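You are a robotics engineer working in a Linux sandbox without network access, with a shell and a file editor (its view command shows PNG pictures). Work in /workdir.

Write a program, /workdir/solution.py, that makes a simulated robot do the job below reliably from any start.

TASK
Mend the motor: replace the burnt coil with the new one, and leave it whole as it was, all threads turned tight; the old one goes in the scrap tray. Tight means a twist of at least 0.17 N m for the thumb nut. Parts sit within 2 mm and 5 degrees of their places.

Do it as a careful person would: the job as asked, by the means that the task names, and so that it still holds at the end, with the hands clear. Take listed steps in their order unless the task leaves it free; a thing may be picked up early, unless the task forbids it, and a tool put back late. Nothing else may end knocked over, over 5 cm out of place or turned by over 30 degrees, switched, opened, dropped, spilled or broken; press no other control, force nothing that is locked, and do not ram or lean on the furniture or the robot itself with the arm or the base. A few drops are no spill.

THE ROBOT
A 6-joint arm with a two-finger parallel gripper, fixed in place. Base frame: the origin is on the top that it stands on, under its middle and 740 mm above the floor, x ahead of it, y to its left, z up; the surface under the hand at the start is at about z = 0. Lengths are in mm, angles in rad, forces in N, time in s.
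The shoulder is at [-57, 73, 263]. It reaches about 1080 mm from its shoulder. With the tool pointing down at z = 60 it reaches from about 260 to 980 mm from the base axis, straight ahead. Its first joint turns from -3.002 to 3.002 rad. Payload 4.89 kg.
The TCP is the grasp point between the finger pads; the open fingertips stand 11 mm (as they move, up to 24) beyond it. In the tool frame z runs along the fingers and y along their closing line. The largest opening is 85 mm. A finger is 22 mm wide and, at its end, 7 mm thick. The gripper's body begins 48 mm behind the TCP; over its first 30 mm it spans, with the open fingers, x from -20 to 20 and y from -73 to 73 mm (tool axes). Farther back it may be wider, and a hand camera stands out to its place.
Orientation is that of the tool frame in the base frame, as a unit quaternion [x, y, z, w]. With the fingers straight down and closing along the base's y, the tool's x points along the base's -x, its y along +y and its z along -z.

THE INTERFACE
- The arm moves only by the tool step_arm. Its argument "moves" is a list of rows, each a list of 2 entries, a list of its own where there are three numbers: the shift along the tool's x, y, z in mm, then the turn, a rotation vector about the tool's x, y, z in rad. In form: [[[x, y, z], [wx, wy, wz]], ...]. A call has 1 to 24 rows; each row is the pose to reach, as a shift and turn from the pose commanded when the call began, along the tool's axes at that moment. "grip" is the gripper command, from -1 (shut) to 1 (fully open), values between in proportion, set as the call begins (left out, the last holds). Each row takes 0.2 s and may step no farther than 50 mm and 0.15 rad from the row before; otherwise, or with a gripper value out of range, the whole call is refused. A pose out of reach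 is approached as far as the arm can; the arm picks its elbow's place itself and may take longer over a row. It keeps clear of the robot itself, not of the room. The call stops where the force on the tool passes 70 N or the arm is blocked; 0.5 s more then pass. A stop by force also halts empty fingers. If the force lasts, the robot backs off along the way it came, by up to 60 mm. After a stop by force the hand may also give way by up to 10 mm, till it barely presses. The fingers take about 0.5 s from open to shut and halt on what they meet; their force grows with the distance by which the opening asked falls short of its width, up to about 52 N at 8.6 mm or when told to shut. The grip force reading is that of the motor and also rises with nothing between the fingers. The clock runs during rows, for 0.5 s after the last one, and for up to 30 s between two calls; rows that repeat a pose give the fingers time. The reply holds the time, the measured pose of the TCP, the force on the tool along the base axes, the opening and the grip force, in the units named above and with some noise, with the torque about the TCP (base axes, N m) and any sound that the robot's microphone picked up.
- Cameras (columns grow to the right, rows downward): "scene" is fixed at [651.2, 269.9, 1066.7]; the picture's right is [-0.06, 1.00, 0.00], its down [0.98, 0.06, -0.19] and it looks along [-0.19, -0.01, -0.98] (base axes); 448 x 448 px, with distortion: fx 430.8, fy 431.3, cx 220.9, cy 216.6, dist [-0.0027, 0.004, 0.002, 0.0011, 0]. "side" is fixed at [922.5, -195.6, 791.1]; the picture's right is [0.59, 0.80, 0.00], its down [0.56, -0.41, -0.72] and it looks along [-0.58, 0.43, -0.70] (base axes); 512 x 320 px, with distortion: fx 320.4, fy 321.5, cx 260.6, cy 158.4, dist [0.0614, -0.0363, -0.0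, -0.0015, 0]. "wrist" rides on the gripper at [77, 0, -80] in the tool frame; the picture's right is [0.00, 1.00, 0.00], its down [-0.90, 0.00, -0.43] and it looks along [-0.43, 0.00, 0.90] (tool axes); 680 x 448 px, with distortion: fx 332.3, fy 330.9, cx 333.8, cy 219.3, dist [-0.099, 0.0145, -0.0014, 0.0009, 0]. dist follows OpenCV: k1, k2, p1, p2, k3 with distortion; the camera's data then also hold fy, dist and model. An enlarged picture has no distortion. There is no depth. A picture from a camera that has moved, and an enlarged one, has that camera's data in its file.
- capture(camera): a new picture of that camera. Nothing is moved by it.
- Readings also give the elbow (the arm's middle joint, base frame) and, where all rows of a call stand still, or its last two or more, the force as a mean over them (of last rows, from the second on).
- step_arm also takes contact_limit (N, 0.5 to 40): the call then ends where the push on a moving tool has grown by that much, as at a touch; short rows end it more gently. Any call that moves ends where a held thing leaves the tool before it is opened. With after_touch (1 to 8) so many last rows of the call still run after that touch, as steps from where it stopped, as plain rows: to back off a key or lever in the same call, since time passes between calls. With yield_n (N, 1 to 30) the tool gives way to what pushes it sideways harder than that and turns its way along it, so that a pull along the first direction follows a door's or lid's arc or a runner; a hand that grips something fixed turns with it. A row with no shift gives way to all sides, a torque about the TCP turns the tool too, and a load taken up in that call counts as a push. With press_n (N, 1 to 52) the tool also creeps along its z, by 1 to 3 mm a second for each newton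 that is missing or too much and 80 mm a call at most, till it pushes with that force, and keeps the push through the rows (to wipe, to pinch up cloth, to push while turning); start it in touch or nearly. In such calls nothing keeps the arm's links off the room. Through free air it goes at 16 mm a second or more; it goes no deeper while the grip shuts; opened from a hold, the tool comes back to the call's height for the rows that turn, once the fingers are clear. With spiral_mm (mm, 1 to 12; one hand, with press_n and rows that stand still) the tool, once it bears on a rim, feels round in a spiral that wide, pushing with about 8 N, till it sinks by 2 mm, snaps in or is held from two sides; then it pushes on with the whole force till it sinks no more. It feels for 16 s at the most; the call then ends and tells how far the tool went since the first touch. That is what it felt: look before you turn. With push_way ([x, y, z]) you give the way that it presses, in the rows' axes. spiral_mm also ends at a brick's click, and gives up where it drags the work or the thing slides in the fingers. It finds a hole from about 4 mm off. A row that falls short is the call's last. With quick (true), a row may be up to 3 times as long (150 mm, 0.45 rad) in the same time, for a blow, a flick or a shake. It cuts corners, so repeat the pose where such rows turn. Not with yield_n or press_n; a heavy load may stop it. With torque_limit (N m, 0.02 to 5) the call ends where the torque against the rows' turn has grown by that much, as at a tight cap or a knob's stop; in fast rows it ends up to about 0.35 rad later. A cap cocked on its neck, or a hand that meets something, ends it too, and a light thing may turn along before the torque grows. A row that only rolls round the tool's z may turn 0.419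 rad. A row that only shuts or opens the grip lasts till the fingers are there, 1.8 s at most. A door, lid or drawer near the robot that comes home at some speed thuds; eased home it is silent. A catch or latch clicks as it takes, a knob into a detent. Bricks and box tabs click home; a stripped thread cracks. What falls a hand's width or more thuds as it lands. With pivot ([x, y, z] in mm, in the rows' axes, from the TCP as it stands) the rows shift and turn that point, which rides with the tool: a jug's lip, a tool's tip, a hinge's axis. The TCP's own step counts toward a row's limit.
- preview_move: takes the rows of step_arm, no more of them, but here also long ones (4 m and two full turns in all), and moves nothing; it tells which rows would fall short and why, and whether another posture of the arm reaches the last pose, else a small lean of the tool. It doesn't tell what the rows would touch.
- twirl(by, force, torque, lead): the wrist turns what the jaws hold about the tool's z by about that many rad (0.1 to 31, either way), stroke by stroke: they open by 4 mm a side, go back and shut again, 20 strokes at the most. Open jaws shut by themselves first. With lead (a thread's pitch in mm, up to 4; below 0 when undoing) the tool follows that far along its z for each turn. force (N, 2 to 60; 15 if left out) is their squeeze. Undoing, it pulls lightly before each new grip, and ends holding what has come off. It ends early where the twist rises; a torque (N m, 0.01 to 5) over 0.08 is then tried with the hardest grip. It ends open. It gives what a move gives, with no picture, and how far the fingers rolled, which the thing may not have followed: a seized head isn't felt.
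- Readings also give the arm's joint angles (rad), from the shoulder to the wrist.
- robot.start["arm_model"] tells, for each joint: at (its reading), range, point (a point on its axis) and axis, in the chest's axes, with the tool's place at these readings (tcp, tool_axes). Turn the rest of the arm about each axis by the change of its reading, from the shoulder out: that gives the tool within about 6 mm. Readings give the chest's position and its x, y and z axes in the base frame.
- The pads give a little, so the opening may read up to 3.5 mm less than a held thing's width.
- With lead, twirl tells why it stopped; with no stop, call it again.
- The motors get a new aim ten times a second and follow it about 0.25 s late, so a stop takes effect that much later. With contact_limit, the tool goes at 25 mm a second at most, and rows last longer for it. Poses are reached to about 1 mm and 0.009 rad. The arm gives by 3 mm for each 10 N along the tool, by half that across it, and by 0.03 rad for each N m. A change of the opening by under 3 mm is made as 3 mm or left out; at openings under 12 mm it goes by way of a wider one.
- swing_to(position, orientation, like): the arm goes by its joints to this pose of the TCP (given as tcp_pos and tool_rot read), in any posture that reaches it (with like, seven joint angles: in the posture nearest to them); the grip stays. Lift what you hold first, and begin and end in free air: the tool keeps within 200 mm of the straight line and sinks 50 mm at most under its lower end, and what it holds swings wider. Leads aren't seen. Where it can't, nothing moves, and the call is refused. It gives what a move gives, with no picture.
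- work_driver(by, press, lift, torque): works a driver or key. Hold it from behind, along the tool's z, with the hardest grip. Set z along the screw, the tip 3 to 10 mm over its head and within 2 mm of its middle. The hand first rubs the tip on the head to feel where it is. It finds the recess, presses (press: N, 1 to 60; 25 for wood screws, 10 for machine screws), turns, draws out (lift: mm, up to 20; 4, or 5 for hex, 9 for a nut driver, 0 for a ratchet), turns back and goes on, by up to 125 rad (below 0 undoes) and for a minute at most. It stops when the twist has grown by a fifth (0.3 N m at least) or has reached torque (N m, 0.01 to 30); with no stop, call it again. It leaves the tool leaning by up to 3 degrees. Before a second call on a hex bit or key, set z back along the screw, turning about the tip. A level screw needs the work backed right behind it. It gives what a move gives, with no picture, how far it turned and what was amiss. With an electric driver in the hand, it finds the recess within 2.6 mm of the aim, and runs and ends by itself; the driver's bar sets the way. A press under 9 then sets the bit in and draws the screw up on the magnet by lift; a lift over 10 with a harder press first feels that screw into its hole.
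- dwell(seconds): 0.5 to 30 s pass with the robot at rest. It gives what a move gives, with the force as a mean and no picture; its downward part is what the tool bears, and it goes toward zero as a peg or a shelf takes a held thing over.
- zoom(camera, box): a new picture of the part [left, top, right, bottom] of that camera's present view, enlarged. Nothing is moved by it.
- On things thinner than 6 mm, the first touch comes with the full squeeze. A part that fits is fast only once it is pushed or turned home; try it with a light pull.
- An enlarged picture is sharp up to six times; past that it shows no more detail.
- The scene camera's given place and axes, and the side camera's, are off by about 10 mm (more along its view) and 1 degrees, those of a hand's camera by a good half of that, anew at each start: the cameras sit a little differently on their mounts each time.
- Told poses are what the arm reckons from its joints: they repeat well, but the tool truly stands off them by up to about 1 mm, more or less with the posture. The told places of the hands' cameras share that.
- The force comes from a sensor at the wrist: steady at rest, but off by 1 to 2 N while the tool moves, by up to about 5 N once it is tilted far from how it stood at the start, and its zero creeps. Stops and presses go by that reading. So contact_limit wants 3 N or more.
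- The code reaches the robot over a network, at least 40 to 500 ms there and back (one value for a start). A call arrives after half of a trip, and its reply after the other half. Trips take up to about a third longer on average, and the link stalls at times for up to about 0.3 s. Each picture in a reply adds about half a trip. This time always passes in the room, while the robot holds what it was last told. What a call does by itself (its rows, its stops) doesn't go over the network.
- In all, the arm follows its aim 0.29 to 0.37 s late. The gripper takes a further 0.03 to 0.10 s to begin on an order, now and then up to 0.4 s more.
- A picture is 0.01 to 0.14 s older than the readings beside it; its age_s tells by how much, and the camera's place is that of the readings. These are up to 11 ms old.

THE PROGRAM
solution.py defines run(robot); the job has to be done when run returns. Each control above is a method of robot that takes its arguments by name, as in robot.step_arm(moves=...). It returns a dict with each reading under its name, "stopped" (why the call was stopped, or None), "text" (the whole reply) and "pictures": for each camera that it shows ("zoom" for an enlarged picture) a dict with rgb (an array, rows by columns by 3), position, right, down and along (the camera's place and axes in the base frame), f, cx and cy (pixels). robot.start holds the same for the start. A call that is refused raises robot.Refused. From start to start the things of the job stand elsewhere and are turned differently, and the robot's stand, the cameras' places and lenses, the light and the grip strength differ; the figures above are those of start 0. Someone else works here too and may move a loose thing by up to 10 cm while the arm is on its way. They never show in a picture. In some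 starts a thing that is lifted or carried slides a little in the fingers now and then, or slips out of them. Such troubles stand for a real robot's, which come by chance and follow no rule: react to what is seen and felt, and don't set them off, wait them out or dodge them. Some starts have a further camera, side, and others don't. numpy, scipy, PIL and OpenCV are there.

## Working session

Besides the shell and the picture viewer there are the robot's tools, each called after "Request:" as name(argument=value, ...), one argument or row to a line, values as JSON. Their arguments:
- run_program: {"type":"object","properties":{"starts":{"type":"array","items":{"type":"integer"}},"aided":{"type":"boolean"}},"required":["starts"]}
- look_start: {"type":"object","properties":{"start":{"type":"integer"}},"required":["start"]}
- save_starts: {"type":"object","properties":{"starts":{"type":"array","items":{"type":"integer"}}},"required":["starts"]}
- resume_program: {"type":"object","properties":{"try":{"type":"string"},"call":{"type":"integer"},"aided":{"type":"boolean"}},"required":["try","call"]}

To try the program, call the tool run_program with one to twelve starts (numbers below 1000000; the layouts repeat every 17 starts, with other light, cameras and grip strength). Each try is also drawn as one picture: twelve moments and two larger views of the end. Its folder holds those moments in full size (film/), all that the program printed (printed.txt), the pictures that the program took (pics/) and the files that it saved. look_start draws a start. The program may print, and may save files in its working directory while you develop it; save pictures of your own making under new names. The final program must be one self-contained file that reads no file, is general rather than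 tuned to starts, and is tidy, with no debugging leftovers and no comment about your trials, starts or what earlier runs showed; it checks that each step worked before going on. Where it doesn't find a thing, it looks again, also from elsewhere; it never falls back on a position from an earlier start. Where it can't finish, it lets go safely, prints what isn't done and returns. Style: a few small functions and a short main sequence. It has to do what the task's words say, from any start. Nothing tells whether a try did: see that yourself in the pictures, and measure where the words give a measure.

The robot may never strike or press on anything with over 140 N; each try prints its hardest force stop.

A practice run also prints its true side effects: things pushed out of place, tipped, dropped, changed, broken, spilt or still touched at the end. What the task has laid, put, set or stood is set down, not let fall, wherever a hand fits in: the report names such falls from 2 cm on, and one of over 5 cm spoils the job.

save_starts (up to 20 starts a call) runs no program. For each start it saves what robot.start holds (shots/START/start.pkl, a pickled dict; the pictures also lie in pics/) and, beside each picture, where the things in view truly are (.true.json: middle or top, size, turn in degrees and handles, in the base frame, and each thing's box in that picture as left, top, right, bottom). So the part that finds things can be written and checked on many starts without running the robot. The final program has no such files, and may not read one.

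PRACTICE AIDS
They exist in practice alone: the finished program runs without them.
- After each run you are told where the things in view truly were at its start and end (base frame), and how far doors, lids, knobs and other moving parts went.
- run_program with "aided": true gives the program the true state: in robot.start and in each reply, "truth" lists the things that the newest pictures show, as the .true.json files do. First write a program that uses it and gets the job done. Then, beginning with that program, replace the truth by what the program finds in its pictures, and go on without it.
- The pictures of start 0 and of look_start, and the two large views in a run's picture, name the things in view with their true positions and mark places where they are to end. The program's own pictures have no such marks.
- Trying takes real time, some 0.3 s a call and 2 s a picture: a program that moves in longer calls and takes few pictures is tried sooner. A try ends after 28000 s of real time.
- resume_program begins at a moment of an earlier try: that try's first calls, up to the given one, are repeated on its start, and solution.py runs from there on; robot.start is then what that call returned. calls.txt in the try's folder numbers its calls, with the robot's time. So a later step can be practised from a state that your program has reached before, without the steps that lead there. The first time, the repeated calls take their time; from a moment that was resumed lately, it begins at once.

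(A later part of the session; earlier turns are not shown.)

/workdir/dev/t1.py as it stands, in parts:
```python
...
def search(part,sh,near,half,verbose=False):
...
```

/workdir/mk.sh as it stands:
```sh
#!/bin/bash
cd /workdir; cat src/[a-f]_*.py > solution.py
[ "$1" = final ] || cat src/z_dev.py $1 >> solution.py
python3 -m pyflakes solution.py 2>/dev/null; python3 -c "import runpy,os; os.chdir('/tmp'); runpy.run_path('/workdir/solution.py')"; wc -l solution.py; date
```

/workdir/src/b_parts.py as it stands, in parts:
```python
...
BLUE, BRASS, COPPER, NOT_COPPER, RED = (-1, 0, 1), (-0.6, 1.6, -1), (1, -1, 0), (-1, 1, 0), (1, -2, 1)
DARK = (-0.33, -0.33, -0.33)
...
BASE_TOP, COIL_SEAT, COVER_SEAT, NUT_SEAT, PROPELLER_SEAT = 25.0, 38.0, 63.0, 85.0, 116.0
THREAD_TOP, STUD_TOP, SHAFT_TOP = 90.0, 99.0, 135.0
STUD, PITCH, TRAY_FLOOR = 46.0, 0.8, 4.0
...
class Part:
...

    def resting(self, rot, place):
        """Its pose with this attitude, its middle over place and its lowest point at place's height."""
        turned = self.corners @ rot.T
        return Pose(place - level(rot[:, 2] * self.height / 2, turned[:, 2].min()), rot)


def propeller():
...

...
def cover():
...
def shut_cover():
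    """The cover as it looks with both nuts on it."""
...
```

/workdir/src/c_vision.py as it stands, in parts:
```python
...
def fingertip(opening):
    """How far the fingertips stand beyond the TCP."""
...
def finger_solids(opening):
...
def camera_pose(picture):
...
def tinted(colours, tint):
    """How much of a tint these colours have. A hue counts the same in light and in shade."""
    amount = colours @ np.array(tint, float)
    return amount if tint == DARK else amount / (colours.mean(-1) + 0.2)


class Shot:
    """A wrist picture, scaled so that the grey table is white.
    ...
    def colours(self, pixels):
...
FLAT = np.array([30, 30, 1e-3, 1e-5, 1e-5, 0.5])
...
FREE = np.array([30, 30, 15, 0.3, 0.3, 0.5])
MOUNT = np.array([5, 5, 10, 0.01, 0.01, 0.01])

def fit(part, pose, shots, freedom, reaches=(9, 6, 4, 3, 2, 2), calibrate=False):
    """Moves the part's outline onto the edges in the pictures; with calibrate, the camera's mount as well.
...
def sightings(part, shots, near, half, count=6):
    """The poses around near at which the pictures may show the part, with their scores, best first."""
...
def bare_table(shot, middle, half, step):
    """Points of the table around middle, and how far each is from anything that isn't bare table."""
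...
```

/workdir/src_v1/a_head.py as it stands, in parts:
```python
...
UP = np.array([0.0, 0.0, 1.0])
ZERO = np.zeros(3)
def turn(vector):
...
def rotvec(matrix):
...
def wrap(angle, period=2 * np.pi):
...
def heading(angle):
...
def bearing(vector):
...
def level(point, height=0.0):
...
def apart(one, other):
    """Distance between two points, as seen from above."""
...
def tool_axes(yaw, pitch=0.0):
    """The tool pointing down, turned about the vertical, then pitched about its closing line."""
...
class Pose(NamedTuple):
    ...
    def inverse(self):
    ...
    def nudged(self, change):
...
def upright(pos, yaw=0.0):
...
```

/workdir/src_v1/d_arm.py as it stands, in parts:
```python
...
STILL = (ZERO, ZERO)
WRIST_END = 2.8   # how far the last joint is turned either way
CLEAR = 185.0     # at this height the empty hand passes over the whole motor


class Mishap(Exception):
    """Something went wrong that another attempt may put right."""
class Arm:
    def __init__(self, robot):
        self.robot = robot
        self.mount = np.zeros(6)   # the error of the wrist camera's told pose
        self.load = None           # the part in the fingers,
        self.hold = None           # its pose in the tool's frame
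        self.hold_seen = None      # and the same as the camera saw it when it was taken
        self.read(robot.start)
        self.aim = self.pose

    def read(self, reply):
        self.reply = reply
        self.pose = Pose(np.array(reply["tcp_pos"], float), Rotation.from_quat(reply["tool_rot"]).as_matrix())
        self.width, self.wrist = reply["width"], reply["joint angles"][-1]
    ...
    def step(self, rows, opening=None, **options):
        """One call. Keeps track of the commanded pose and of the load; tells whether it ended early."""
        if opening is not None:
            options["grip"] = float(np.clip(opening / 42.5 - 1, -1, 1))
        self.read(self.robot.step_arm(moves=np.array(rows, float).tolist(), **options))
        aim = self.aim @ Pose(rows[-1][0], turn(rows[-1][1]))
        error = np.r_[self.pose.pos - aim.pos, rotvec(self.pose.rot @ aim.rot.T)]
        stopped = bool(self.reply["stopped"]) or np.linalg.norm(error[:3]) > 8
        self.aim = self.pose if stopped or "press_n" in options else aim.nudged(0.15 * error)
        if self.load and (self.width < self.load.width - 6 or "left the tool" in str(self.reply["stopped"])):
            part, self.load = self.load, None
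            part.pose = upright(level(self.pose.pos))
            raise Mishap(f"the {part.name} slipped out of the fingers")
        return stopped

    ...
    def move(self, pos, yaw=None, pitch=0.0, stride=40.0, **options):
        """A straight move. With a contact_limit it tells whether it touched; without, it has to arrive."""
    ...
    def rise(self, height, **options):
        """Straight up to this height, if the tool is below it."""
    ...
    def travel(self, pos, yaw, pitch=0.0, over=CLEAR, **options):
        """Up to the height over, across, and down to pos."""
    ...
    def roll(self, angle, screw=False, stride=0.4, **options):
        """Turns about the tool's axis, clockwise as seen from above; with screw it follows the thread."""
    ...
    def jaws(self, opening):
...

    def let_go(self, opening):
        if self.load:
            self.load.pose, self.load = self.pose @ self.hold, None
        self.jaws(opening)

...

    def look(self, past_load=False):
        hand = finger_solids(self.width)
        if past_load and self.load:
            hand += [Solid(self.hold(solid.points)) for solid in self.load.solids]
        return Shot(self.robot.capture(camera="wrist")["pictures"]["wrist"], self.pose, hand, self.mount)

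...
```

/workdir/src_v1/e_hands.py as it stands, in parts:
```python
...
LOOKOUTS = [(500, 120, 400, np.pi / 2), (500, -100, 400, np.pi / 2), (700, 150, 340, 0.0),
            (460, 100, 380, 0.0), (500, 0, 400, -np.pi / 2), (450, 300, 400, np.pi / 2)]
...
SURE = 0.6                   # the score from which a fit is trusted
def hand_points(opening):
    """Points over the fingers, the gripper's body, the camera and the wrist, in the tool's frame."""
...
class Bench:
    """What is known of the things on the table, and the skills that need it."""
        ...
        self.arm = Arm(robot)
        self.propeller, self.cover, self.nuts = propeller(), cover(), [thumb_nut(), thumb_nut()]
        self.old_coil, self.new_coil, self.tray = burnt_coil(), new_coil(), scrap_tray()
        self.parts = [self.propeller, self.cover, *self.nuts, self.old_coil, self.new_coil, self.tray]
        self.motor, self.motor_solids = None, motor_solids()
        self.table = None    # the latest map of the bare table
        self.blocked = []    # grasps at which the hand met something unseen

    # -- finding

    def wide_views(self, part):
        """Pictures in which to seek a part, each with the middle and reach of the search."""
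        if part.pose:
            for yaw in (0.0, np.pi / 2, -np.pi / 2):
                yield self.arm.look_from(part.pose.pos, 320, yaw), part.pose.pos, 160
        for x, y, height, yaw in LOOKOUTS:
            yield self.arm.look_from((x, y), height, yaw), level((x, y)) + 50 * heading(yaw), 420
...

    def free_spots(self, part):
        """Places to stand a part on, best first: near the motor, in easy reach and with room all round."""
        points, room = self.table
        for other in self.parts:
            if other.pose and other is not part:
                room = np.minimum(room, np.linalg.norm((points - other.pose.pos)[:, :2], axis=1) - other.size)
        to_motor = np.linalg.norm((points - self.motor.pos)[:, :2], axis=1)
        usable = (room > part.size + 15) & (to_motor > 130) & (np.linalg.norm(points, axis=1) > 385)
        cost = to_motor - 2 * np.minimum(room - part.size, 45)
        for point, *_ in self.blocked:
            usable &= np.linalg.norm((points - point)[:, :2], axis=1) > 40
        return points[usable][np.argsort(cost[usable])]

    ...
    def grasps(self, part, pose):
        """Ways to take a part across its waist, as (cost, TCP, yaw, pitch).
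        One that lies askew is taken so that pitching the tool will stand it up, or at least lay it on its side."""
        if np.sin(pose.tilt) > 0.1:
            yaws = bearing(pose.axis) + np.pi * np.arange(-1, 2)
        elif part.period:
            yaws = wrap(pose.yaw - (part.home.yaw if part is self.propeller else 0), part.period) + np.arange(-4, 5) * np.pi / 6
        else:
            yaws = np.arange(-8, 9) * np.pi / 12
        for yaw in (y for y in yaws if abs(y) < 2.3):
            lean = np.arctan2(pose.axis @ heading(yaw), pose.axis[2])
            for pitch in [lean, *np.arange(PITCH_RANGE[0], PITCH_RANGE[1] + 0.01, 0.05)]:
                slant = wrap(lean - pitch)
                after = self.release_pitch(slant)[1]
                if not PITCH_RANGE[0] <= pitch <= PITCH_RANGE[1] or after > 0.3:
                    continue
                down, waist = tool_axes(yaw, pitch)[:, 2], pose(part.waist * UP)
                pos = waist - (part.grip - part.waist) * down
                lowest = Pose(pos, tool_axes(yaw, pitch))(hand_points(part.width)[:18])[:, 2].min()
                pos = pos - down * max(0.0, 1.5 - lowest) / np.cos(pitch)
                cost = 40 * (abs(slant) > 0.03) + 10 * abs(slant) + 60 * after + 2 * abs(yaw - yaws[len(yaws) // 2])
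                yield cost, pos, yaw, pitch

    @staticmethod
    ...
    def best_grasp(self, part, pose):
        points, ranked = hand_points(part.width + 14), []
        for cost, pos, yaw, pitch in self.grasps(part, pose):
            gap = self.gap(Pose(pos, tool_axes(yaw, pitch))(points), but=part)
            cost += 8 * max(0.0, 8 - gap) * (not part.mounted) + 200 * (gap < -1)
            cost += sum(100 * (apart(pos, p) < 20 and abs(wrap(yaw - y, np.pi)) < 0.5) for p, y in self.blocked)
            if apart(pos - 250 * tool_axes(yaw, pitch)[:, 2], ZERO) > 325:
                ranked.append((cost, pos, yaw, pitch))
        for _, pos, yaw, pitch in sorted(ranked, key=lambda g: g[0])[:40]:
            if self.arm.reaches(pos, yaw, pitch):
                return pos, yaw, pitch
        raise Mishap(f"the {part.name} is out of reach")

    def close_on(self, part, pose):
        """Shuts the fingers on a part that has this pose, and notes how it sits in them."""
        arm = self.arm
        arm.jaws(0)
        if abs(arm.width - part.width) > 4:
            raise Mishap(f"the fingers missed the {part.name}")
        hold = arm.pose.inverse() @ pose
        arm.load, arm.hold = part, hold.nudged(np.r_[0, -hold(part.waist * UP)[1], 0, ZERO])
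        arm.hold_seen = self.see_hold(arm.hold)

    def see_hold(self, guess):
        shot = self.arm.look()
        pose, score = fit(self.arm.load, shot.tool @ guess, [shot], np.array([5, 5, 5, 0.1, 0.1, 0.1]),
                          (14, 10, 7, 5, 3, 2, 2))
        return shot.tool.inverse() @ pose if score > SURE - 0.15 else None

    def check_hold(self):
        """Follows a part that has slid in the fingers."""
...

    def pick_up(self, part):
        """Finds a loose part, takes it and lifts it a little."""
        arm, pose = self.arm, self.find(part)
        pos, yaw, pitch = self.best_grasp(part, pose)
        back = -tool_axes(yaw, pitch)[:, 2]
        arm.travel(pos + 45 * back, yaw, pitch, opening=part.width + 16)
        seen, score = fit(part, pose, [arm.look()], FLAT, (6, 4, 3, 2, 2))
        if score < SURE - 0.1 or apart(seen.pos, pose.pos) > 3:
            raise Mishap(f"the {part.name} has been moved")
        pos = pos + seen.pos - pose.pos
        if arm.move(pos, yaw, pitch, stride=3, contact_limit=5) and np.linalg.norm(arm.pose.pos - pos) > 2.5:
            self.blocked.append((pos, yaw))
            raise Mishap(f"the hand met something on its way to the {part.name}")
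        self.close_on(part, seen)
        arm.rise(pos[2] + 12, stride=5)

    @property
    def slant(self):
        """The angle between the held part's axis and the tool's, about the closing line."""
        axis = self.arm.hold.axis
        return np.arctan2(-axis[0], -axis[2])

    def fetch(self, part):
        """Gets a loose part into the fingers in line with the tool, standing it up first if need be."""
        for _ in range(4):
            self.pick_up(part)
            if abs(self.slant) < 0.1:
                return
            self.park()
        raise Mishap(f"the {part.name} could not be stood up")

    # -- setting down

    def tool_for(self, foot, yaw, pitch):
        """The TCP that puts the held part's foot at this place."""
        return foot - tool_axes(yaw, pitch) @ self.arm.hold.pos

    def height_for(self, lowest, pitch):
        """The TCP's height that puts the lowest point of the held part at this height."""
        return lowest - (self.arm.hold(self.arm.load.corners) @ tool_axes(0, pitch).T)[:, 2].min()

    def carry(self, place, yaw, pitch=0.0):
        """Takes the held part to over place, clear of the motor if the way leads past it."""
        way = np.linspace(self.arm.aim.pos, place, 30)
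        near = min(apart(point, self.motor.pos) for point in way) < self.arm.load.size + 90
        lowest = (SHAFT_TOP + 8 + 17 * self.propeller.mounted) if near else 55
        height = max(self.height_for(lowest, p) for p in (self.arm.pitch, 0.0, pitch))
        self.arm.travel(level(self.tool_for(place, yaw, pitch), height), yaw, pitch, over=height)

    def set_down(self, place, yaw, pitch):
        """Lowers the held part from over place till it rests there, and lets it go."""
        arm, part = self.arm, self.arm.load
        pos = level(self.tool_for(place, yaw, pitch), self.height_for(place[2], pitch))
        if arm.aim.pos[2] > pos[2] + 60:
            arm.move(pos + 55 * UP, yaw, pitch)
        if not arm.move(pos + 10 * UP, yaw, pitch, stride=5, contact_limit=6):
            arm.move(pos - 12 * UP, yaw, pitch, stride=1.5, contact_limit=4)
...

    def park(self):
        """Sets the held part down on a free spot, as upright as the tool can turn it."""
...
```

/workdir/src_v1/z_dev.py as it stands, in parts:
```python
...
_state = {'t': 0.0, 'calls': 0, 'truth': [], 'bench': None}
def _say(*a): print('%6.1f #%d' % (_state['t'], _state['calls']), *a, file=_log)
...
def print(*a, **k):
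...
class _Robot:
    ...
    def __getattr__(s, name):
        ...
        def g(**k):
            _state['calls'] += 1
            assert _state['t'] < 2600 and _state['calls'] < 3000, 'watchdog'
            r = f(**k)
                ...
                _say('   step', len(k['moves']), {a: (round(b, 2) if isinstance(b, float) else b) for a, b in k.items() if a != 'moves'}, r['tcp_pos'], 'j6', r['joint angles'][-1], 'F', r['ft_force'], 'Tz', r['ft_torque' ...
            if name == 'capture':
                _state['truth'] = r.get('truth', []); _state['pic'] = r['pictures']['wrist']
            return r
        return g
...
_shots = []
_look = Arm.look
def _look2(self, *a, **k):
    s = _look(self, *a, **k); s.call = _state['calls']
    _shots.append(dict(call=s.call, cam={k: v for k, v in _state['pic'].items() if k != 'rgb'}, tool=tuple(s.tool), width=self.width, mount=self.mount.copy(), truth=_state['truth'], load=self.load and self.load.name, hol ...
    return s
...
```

```bash
cd /workdir && python3 - <<'EOF'
def sub(path, old, new, count=1):
    s=open(path).read(); assert old in s, (path, old[:60]); open(path,'w').write(s.replace(old,new,count))
p='src/c_vision.py'
sub(p,'''    """How much of a tint these colours have. A hue counts the same in light and in shade."""
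    amount = colours @ np.array(tint, float)
    return amount if tint == DARK else amount / (colours.mean(-1) + 0.2)''','''    """How much of a tint these colours have. Brass, with its dark flanks, counts the same in light and shade."""
    amount = colours @ np.array(tint, float)
    return amount / (colours.mean(-1) + 0.2) if tint == BRASS else amount''')
p='src/d_arm.py'
sub(p,'''CLEAR = 185.0     # at this height the empty hand passes over the whole motor
''','''CLEAR = 185.0     # at this height the empty hand passes over the whole motor,
HIGH = 285.0      # and at this one over everything on the table
GIVE = 0.3        # mm by which the arm gives along the tool for each newton
''')
sub(p,'''        self.aim = self.pose

    def read''','''        self.aim = self.pose
        self.picture = robot.start["pictures"]["wrist"]
        self.camera = self.pose.inverse() @ camera_pose(self.picture)

    def read''')
sub(p,'''        self.aim = self.pose if stopped or "press_n" in options else aim.nudged(0.15 * error)
''','''        self.aim = self.pose if stopped else aim.nudged(0.15 * error)
        if "press_n" in options:
            self.aim = self.pose.nudged(np.r_[0, 0, -GIVE * max(0.0, self.reply["ft_force"][2]), ZERO])
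''')
s=open(p).read()
a=s.index('    def look(self')
s=s[:a]+'''    def look(self, screens=(), at=None, zoom=1.0):
        """A wrist picture; with zoom, one enlarged about the point at."""
        if zoom > 1:
            seen, size = (self.pose @ self.camera).inverse()(at), np.array(self.picture["rgb"].shape[1::-1])
            middle = seen[:2] / seen[2] * self.picture["f"] + [self.picture["cx"], self.picture["cy"]]
            corner = np.clip(middle - size / zoom / 2, 0, size - size / zoom)
            frame = np.r_[corner, corner + size / zoom].astype(int).tolist()
            picture = self.robot.zoom(camera="wrist", box=frame)["pictures"]["zoom"]
        else:
            picture = self.robot.capture(camera="wrist")["pictures"]["wrist"]
        return Shot(picture, self.mount, [(self.pose, finger_solids(self.width)), *screens])

    def hover(self, place, height, yaw=0.0):
        """Takes the open hand to over place, or as near to that as the arm goes with ease."""
        reach = np.clip(apart(place, ZERO), 320 + height / 5, 960 - height / 2.5)
        yaw = np.clip(yaw, bearing(place) - 2.3, bearing(place) + 2.3)
        self.travel(reach * heading(bearing(place)) + height * UP, yaw, over=min(height, HIGH), opening=85)
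'''
open(p,'w').write(s)

p='src/e_hands.py'
s=open(p).read()
a=s.index('    # -- finding'); b=s.index('    def free_spots')
s=s[:a]+'''    def things(self, but):
        """The motor and the parts whose place is known, each as its pose and its solids."""
        known = [(p.pose, p.solids) for p in self.parts if p.pose and p not in (but, self.tray)]
        return known + [(self.motor, self.motor_solids)] if self.motor else []

    # -- finding

    def view(self, part, place, height, yaw=0.0, **framing):
        self.arm.hover(place, height, yaw)
        return self.arm.look(self.things(but=part), **framing)

    def wide_views(self, part):
        """Pictures in which to seek a part, each with the middle and reach of the search."""
        if part.pose:
            for yaw in (0.0, np.pi / 2, -np.pi / 2):
                yield self.view(part, part.pose.pos, 340, yaw), level(self.arm.pose.pos), 300
        for x, y, height, yaw in LOOKOUTS:
            yield self.view(part, (x, y), height, yaw), level((x, y)) + 50 * heading(yaw), 420

    def is_twin(self, part, pose):
        """Whether this is where the part's twin is."""
        return any(other is not part and other.name == part.name and other.pose
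                   and apart(other.pose(8 * UP), pose(8 * UP)) < 15 for other in self.parts)

    def examine(self, part, place, yaw=0.0):
        """The part's pose from two enlarged pictures, if it is at about this place."""
        framing = {"at": place + part.height / 2 * UP, "zoom": 130 / (part.size + 30)}
        shots = [self.view(part, place + side * heading(yaw + np.pi / 2), HIGH + place[2] / 2, yaw, **framing)
                 for side in (90, -70)]
        for pose, score in sightings(part, shots, place, 25, count=2):
            leaning, better = fit(part, pose, shots, FREE)
            if better > score + 0.15:
                pose, score = leaning, better
            if score > SURE and part.lowest(pose) > -6 and not self.is_twin(part, pose):
                if part.lowest(pose) < 3:
                    pose = fit(part, pose.nudged(np.r_[0, 0, -part.lowest(pose), ZERO]), shots, FLAT, (3, 2))[0]
                return pose

    def leads(self, part):
        """Places worth a close look, each with the yaw from which it was seen."""
        if part.pose:
            yield level(part.pose(part.height / 2 * UP), max(0.0, part.lowest(part.pose))), 0.0
        for shot, middle, half in self.wide_views(part):
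            found = sightings(part, [shot], middle, half)
            if part.home and part.pose:
                for height in (BASE_TOP, part.home.pos[2]):
                    found += sightings(part, [shot], level(self.motor.pos, height), 70, count=3)
            found = [f for f in found if f[1] > SURE - 0.1 and not self.is_twin(part, f[0])]
            for pose, _ in sorted(found, key=lambda f: -f[1])[:2]:
                yield level(pose(part.height / 2 * UP), max(0.0, part.lowest(pose))), self.arm.yaw

    def find(self, part):
        for place, yaw in self.leads(part):
            pose = self.examine(part, place, yaw)
            if pose:
                part.pose = pose
                return pose
        raise Mishap(f"the {part.name} was not found")

    # -- room

    def gap(self, points, but):
        """How near these points come to the motor or a part other than but."""
        return min(solid.gap(pose.inverse()(points)) for pose, solids in self.things(but) for solid in solids)

    def map_table(self):
        side = self.motor.pos + [30, -150, 0]
        self.arm.hover(side, 340)
        self.table = bare_table(self.arm.look(), side + [100, 0, 0], 330, 5)

'''+s[b:]
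open(p,'w').write(s)
sub(p,'''        cost = to_motor - 2 * np.minimum(room - part.size, 45)
''','''        to_open = np.linalg.norm(points - np.average(points, 0, room ** 2), axis=1)
        cost = to_motor + 0.3 * to_open - 2 * np.minimum(room - part.size, 45)
''')
sub(p,'''                down, waist = tool_axes(yaw, pitch)[:, 2], pose(part.waist * UP)
                pos = waist - (part.grip - part.waist) * down
                lowest = Pose(pos, tool_axes(yaw, pitch))(hand_points(part.width)[:18])[:, 2].min()
                pos = pos - down * max(0.0, 1.5 - lowest) / np.cos(pitch)
                cost = 40 * (abs(slant) > 0.03) + 10 * abs(slant) + 60 * after + 2 * abs(yaw - yaws[len(yaws) // 2])
                yield cost, pos, yaw, pitch
''','''                pos = pose(part.waist * UP) - (part.grip - part.waist) * tool_axes(yaw, pitch)[:, 2]
                tips = pos[2] - fingertip(part.width) * np.cos(pitch) - 11 * abs(np.sin(pitch))
                pos = pos + max(0.0, part.lowest(pose) + 1.5 - tips) * UP
                cost = 40 * (abs(slant) > 0.03) + 20 * abs(pitch) + 100 * after + 2 * abs(yaw)
                yield cost, pos, yaw, pitch
''')
sub(p,'''            yaws = bearing(pose.axis) + np.pi * np.arange(-1, 2)
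        elif part.period:
            yaws = wrap(pose.yaw - (part.home.yaw if part is self.propeller else 0), part.period) + np.arange(-4, 5) * np.pi / 6
''','''            yaws = bearing(pose.axis) + np.pi * np.arange(-1, 2)
        elif part is self.cover:
            yaws = wrap(pose.yaw, np.pi) + np.pi * np.arange(-1, 2)
''')
sub(p,'''            cost += 8 * max(0.0, 8 - gap) * (not part.mounted) + 200 * (gap < -1)''','''            cost += 8 * max(0.0, 8 - gap) + 200 * (gap < -1)''')
sub(p,'''        arm.hold_seen = self.see_hold(arm.hold)

    def see_hold(self, guess):
        shot = self.arm.look()
        pose, score = fit(self.arm.load, shot.tool @ guess, [shot], np.array([5, 5, 5, 0.1, 0.1, 0.1]),
                          (14, 10, 7, 5, 3, 2, 2))
        return shot.tool.inverse() @ pose if score > SURE - 0.15 else None
''','''        arm.hold_seen = self.see_hold(arm.hold)

    def see_hold(self, guess):
        arm = self.arm
        pose, score = fit(arm.load, arm.pose @ guess, [arm.look()], HELD, (14, 10, 7, 5, 3, 2, 2))
        return arm.pose.inverse() @ pose if score > SURE - 0.15 else None
''')
s=open(p).read()
a=s.index('    def pick_up(self'); b=s.index('    @property\n    def slant')
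s=s[:a]+'''    def pick_up(self, part, pose):
        """Takes a loose part that has this pose and lifts it a little."""
        arm = self.arm
        pos, yaw, pitch = self.best_grasp(part, pose)
        arm.travel(pos - 45 * tool_axes(yaw, pitch)[:, 2], yaw, pitch, opening=part.width + 16)
        seen, score = fit(part, pose, [arm.look(self.things(but=part))], FLAT, (12, 9, 6, 4, 3, 2, 2))
        shift = seen(part.waist * UP) - pose(part.waist * UP)
        if score < SURE - 0.1 or np.linalg.norm(shift) > 5:
            raise Mishap(f"the {part.name} is not where it was")
        pos = pos + shift
        if arm.move(pos, yaw, pitch, stride=3, contact_limit=5) and np.linalg.norm(arm.pose.pos - pos) > 2.5:
            self.blocked.append((pos, yaw))
            raise Mishap(f"the hand met something on its way to the {part.name}")
        self.close_on(part, seen)
        arm.rise(pos[2] + 12, stride=5)

'''+s[b:]
a=s.index('    def fetch(self'); b=s.index('    # -- setting down')
s=s[:a]+s[b:]
a=s.index('    def carry(self'); b=s.index('    def set_down')
s=s[:a]+'''    def carry(self, place, yaw, pitch=0.0):
        """Takes the held part to over place: low over the table, and high only where the way leads past the motor."""
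        arm, last = self.arm, 0
        way = np.linspace(arm.aim.pos, self.tool_for(place, yaw, pitch), 30)
        near = [apart(point, self.motor.pos) < arm.load.size + 90 for point in way]
        for stop in [k for k in range(3, 26) if not near[k] and (near[k - 1] or near[k + 1])] + [29]:
            lowest = SHAFT_TOP + 8 if any(near[last:stop + 1]) else 50
            height, last = max(self.height_for(lowest, p) for p in (arm.pitch, 0.0, pitch)), stop
            arm.travel(level(way[stop], height), yaw, pitch, over=height)

'''+s[b:]
open(p,'w').write(s)
sub('src/c_vision.py','''MOUNT = np.array''','''HELD = np.array([5, 5, 5, 0.1, 0.1, 0.1])
MOUNT = np.array''')
sub('src/b_parts.py','''    def resting(self, rot, place):''','''    def lowest(self, pose):
        return pose(self.corners)[:, 2].min()

    def resting(self, rot, place):''')
EOF
cat > src/f_job.py <<'EOF'
# ---------------------------------------------------------------- the job

LOOSE = 34.0              # the opening at which the fingers turn freely between a nut and the shaft
SNUG, TIGHT = 0.07, 0.3   # N m; the latter with a margin over the 0.17 that the task asks for


def locate_motor(bench):
    """Finds the motor by its propeller. Two opposite views cancel the error of the camera's mount."""
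    arm, part = bench.arm, bench.propeller
    for shot, middle, half in bench.wide_views(part):
        for pose, score in sightings(part, [shot], level(middle, PROPELLER_SEAT), half, count=3)[:1]:
            if score < 0.4:
                continue
            shots = [bench.view(part, pose.pos, 300, yaw) for yaw in (np.pi / 2, -np.pi / 2)]
            views = [sightings(part, [s], level(pose.pos, PROPELLER_SEAT), 40, count=1)[0][0] for s in shots]
            pose = upright(level((views[0].pos + views[1].pos) / 2, PROPELLER_SEAT), views[0].yaw)
            pose, score = fit(part, pose, shots, FLAT, (30, 22, 16, 12, 9, 6, 4, 3, 2, 2), calibrate=True)
            if score > 0.8:
                part.home, part.pose, part.mounted = pose, pose, True
                bench.motor = upright(level(pose.pos))
                return
            arm.mount[:] = 0
    raise Mishap("the motor was not found")


def measure_motor(bench):
    """Measures the motor, and the camera's mount with it, on the cover's holes and nuts."""
    part, place = shut_cover(), level(bench.motor.pos, COVER_SEAT)
    shots = [bench.view(part, place + [0, side, 0], height, yaw) for side, height, yaw in
             ((-70, 270, 0.0), (70, 270, 0.0), (0, CLEAR, np.pi / 2), (0, CLEAR, -np.pi / 2))]
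    pose = sightings(part, shots[-1:], place, 10, count=1)[0][0]
    pose, score = fit(part, upright(place, wrap(pose.yaw, np.pi)), shots, FLAT, (9, 6, 5, 4, 3, 2, 2), calibrate=True)
    if score < 0.7:
        raise Mishap("the motor's cover was not made out")
    motor = bench.motor = upright(level(pose.pos), pose.yaw)
    seats = {bench.cover: COVER_SEAT * UP, bench.old_coil: COIL_SEAT * UP, bench.new_coil: COIL_SEAT * UP,
             bench.nuts[0]: (-STUD, 0, NUT_SEAT), bench.nuts[1]: (STUD, 0, NUT_SEAT)}
    for part, seat in seats.items():
        part.home = motor @ upright(seat)
        if part is not bench.new_coil:
            part.pose, part.mounted = part.home, True
    bench.propeller.home = upright(motor(PROPELLER_SEAT * UP), bench.propeller.home.yaw)


def straddle(bench, part, foot):
    """Brings the open fingers down round a part on the motor whose foot is at this height."""
    arm, pos, yaw = bench.arm, level(part.home.pos, foot + part.grip), bench.motor.yaw
    arm.travel(pos + 30 * UP, yaw, opening=part.width + 16)
    if arm.move(pos, yaw, stride=3, contact_limit=6) and arm.pose.pos[2] > pos[2] + 2.5:
        raise Mishap(f"the hand met something on its way to the {part.name}")


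def is_fast(arm):
    """Tries the gripped part with a light pull; one that is loose stays lifted."""
    start = arm.aim.pos
    held = arm.move(start + 6 * UP, stride=1, contact_limit=5)
    if held:
        arm.move(start)
    return held


def stroke(arm, nut, angle):
    """Takes a new grip on a nut and turns it by this angle; tells whether it met resistance."""
    if abs(arm.wrist + angle) > WRIST_END + 0.01:
        arm.jaws(LOOSE)
        arm.roll(-np.copysign(WRIST_END, angle) - arm.wrist)
    arm.grip(nut)
    if angle > 0:
        return arm.roll(angle, screw=True, torque_limit=0.15)
    return arm.roll(angle, screw=arm.aim.pos[2] < THREAD_TOP + nut.grip, torque_limit=0.7)


def unscrew(arm, nut):
    for _ in range(14):
        stroke(arm, nut, -2 * WRIST_END)
        if arm.aim.pos[2] > THREAD_TOP + nut.grip - 0.6 and not is_fast(arm):
            return
    raise Mishap("a thumb nut does not come off")


def take(bench, part):
    """Gets a part into the fingers, off its shaft or stud or from where it lies."""
    arm, pose = bench.arm, part.pose if part.mounted else bench.find(part)
    if apart(pose.pos, part.home.pos) > 5 or pose.tilt > 0.15:
        return bench.pick_up(part, pose)
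    straddle(bench, part, pose.pos[2])
    if part in bench.nuts:
        unscrew(arm, part)
        pose = upright(arm.pose.pos - part.grip * UP)
    bench.close_on(part, pose)
    part.mounted = False
    arm.rise(bench.height_for((STUD_TOP if part in bench.nuts else SHAFT_TOP) + 8, 0), stride=6)


def fetch(bench, part):
    """Gets a part into the fingers in line with the tool, standing it up first if need be."""
    for _ in range(4):
        take(bench, part)
        if abs(bench.slant) < 0.1:
            return
        bench.park()
    raise Mishap(f"the {part.name} could not be stood up")


def remove(bench, part):
    bench.map_table()
    take(bench, part)
    bench.park()


def scrap_old_coil(bench):
    coil, tray = bench.old_coil, bench.tray
    place = level(bench.find(tray).pos, TRAY_FLOOR)
    fetch(bench, coil)
    bench.carry(place, 0.0)
    bench.set_down(place, 0.0, 0.0)
    inside = bench.find(tray).inverse()(bench.find(coil)(20 * UP))
    if abs(inside[0]) > 48 or abs(inside[1]) > 33 or inside[2] > 38:
        raise Mishap("the burnt coil is not in the scrap tray")


def insert(bench, part, rim, seat):
    """Fetches a part and lowers it onto the motor. Its foot may catch at the height rim, and is to end at seat."""
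    arm, home = bench.arm, part.home
    bench.map_table()
    fetch(bench, part)

    def pose_for(height):
        yaw = wrap(home.yaw - Pose(ZERO, tool_axes(0) @ arm.hold.rot).yaw, part.period) if part.period else home.yaw
        pitch = -bench.slant if abs(bench.slant) > 0.02 else 0.0
        return bench.tool_for(level(home.pos, height), yaw, pitch), yaw, pitch

    bench.carry(home.pos, pose_for(rim)[1])
    top = STUD_TOP if part in bench.nuts else SHAFT_TOP
    arm.move(*pose_for(top + 8))
    bench.check_hold()
    if abs(bench.slant) > 0.12:
        raise Mishap(f"the {part.name} sits askew in the fingers")
    arm.move(*pose_for(top + 5))
    arm.move(*pose_for(rim + 4), stride=4, contact_limit=8)
    for _ in range(4):
        arm.move(*pose_for(seat - 2), stride=1.5, contact_limit=6)
        foot = (arm.pose @ arm.hold).pos[2]
        if foot < seat + 2:
            return
        if foot > rim - 2.5:
            arm.step([STILL] * 3, press_n=6, spiral_mm=3)
            home = upright((arm.pose @ arm.hold).pos, home.yaw)
    raise Mishap(f"the {part.name} does not go into its place")


def confirm_seated(bench, part):
    """Lets go of a part on the motor and sees that it sits in its place."""
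    bench.arm.let_go(part.width + 16)
    pose = bench.examine(part, part.home.pos)
    if not pose or apart(pose.pos, part.home.pos) > 2.5 or pose.pos[2] > part.home.pos[2] + 4 or pose.tilt > 0.08:
        part.pose = pose or part.pose
        raise Mishap(f"the {part.name} does not sit in its place")
    part.pose, part.mounted = part.home, True


def fit_new_coil(bench):
    insert(bench, bench.new_coil, 44, COIL_SEAT)
    confirm_seated(bench, bench.new_coil)


def fit_cover(bench):
    insert(bench, bench.cover, SHAFT_TOP - 19, COVER_SEAT)
    confirm_seated(bench, bench.cover)


def fit_nut(bench, nut):
    """Starts a nut on its stud and runs it down to just short of the cover."""
    arm = bench.arm
    if nut.mounted:
        return
    insert(bench, nut, STUD_TOP, THREAD_TOP)
    arm.load, nut.pose = None, upright(level(nut.home.pos, THREAD_TOP))
    first = WRIST_END - arm.wrist
    arm.roll(first, screw=True)
    arm.jaws(LOOSE)
    arm.move(level(nut.home.pos, THREAD_TOP + nut.grip - 0.4))
    stroke(arm, nut, 2 * WRIST_END)
    if not is_fast(arm):
        arm.jaws(LOOSE)
        raise Mishap("a thumb nut has not taken its thread")
    nut.pose, nut.mounted = nut.home, True
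    for angle in np.full(5, (34 - first - 2 * WRIST_END) / 5):
        if stroke(arm, nut, angle):
            break
    arm.jaws(LOOSE)
    arm.roll(-arm.wrist)


def tighten(bench, nut, torque):
    """Turns a nut on till it resists with this torque; tells how far it turned."""
    straddle(bench, nut, NUT_SEAT)
    turned = 0.0
    for _ in range(4):
        reply = bench.arm.twirl(by=16, lead=PITCH, force=25, torque=torque)
        turned += reply["fingers rolled"]
        if "torque asked for" in str(reply["stopped"]):
            return turned
    raise Mishap("a thumb nut does not get tight")


def tighten_nuts(bench):
    """The nut that comes down first tips the cover, so it is eased again till the other one is down too."""
    first, second = bench.nuts
    tighten(bench, first, SNUG)
    stroke(bench.arm, first, -1.5)
    bench.arm.jaws(LOOSE)
    tighten(bench, second, SNUG)
    for _ in range(5):
        if max([tighten(bench, nut, TIGHT) for nut in bench.nuts]) < 0.2:
            return
    raise Mishap("the thumb nuts do not stay tight")


def press_home(bench, part):
    """Presses on top of a part with the shut fingers, ever harder; tells whether it snapped in."""
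    arm, top = bench.arm, level(part.home.pos, part.home.pos[2] + part.height + fingertip(0))
    arm.rise(top[2] + 12)
    arm.jaws(0)
    arm.move(top - 3 * UP, stride=1.5, contact_limit=4)
    for force in (25, 38, 52):
        arm.step([STILL] * 8, press_n=force)
        snapped = "snap" in arm.reply["text"]
        if snapped:
            break
    arm.rise(top[2] + 15)
    return snapped


def fit_propeller(bench):
    arm, part = bench.arm, bench.propeller
    insert(bench, part, SHAFT_TOP, PROPELLER_SEAT + 1.5)
    arm.let_go(part.width + 16)
    if not press_home(bench, part):
        arm.jaws(part.width + 16)
        straddle(bench, part, PROPELLER_SEAT)
        arm.grip(part)
        if not is_fast(arm):
            raise Mishap("the propeller has not snapped onto the shaft")
    confirm_seated(bench, part)


def tidy_up(bench):
    """After a mishap: backs out, and sets down whatever is still held."""
    arm = bench.arm
    if arm.load:
        if apart(arm.pose.pos, bench.motor.pos) < 70:
            arm.rise(bench.height_for(SHAFT_TOP + 8, arm.pitch), stride=6)
        bench.check_hold()
        bench.park()
    else:
        arm.jaws(max(arm.width + 10, LOOSE))
        arm.move(arm.aim.pos - 40 * arm.aim.axis, arm.yaw, arm.pitch, stride=10)


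def attempt(bench, step, *args):
    """Does a step, and again after a mishap; tells whether it got done."""
    for count in range(8):
        try:
            if count:
                tidy_up(bench)
            step(bench, *args)
            return True
        except (Mishap, bench.arm.robot.Refused) as mishap:
            print(f"Trouble: {mishap}.")
    return False


def plan(bench):
    return [("finding the motor", locate_motor),
            ("taking off the propeller", remove, bench.propeller),
            ("measuring the motor", measure_motor),
            *[("taking off a thumb nut", remove, nut) for nut in bench.nuts],
            ("taking off the cover", remove, bench.cover),
            ("scrapping the burnt coil", scrap_old_coil),
            ("fitting the new coil", fit_new_coil),
            ("fitting the cover", fit_cover),
            *[("fitting a thumb nut", fit_nut, nut) for nut in bench.nuts],
            ("tightening the thumb nuts", tighten_nuts),
            ("fitting the propeller", fit_propeller)]


def run(robot):
    bench = Bench(robot)
    steps = plan(bench)
    while steps and attempt(bench, *steps[0][1:]):
        steps.pop(0)
    if steps:
        attempt(bench, tidy_up)
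        print("Not done: " + "; ".join(step[0] for step in steps) + ".")
    else:
        print("The motor is mended.")
EOF
python3 - <<'EOF'
def sub(path, old, new, count=1):
    s=open(path).read(); assert old in s, (path, old[:60]); open(path,'w').write(s.replace(old,new,count))
sub('/workdir/src/d_arm.py','''    def let_go(self''','''    def grip(self, part):
        self.jaws(0)
        if abs(self.width - part.width) > 4:
            raise Mishap(f"the fingers missed the {part.name}")

    def twirl(self, **options):
        self.read(self.robot.twirl(**options))
        self.aim = self.pose
        return self.reply

    def let_go(self''')
sub('/workdir/src/e_hands.py','''        arm.jaws(0)
        if abs(arm.width - part.width) > 4:
            raise Mishap(f"the fingers missed the {part.name}")
''','''        arm.grip(part)
''')
p='/workdir/src/z_dev.py'
sub(p,'''            if name == 'capture':
                _state['truth'] = r.get('truth', []); _state['pic'] = r['pictures']['wrist']
''','''            if name == 'twirl':
                _say('  twirl', k, r['tcp_pos'], r.get('fingers rolled'), r['stopped'])
            if name in ('capture', 'zoom'):
                _state['truth'] = r.get('truth', []); _state['pic'] = r['pictures']['wrist' if name == 'capture' else 'zoom']
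''')
sub(p,'''def _look2(self, *a, **k):
    s = _look(self, *a, **k); s.call = _state['calls']
    _shots.append(dict(call=s.call, ''','''def _look2(self, screens=(), **k):
    s = _look(self, screens, **k); s.call = _state['calls']
    names = {id(p.solids): p.name for p in _state['bench'].parts}
    _shots.append(dict(call=s.call, screens=[(tuple(q), names.get(id(so), 'motor')) for q, so in screens], at=k.get('at'), ''')
sub(p,'''_state['t'] < 2600 and''','''_state['t'] < _state.get('limit', 2000) and''')
EOF
cat > dev/drops.py <<'EOF'


# dev only: let things fall on purpose, to practise the recovery
_state['limit'] = 2400
_drop = {'rng': None, 'left': None, 'armed': False}
_step0, _carry0 = Arm.step, Bench.carry
def _carry1(self, *a, **k):
    if _drop['rng'] is None:
        _drop['rng'] = np.random.default_rng(int(self.arm.robot.start['pictures']['wrist']['rgb'].sum()) % 100000 + SEED)
        _drop['left'] = dict(DROPS)
    n = self.arm.load.name
    _drop['armed'] = _drop['left'].get(n, 0) > 0 and _drop['rng'].random() < 0.6
    try: return _carry0(self, *a, **k)
    finally: _drop['armed'] = False
def _step1(self, rows, opening=None, **o):
    if _drop['armed'] and self.load and np.linalg.norm(rows[-1][0][:2]) > 30:
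        _drop['armed'] = False; _drop['left'][self.load.name] -= 1
        k = int(_drop['rng'].integers(0, len(rows) - 1)); part = self.load
        if k:
            _step0(self, rows[:k])
            base = Pose(rows[k - 1][0], turn(rows[k - 1][1])).inverse()
            rows = [base @ Pose(r[0], turn(r[1])) for r in rows[k:]]; rows = [(r.pos, rotvec(r.rot)) for r in rows]
        _say('DROP', part.name, self.pose.pos); self.load = None
        _step0(self, rows[:3], opening=part.width + 10); self.load = part
        return _step0(self, [STILL], opening=0)
    return _step0(self, rows, opening, **o)
Arm.step, Bench.carry = _step1, _carry1
SEED = 0
DROPS = {'thumb nut': 2, 'cover': 1, 'propeller': 1, 'burnt coil': 1, 'new coil': 1}
EOF
./mk.sh; grep -h -A14 'twirl' runs/003*/printed.txt runs/00[4-9]*/printed.txt 2>/dev/null | grep -m2 -i 'rolled' | cut -c1-300
```

```text
1197 solution.py
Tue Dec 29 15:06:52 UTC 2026
```

```bash
cd /workdir && ./mk.sh
```

```text
1197 solution.py
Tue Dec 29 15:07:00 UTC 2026
```

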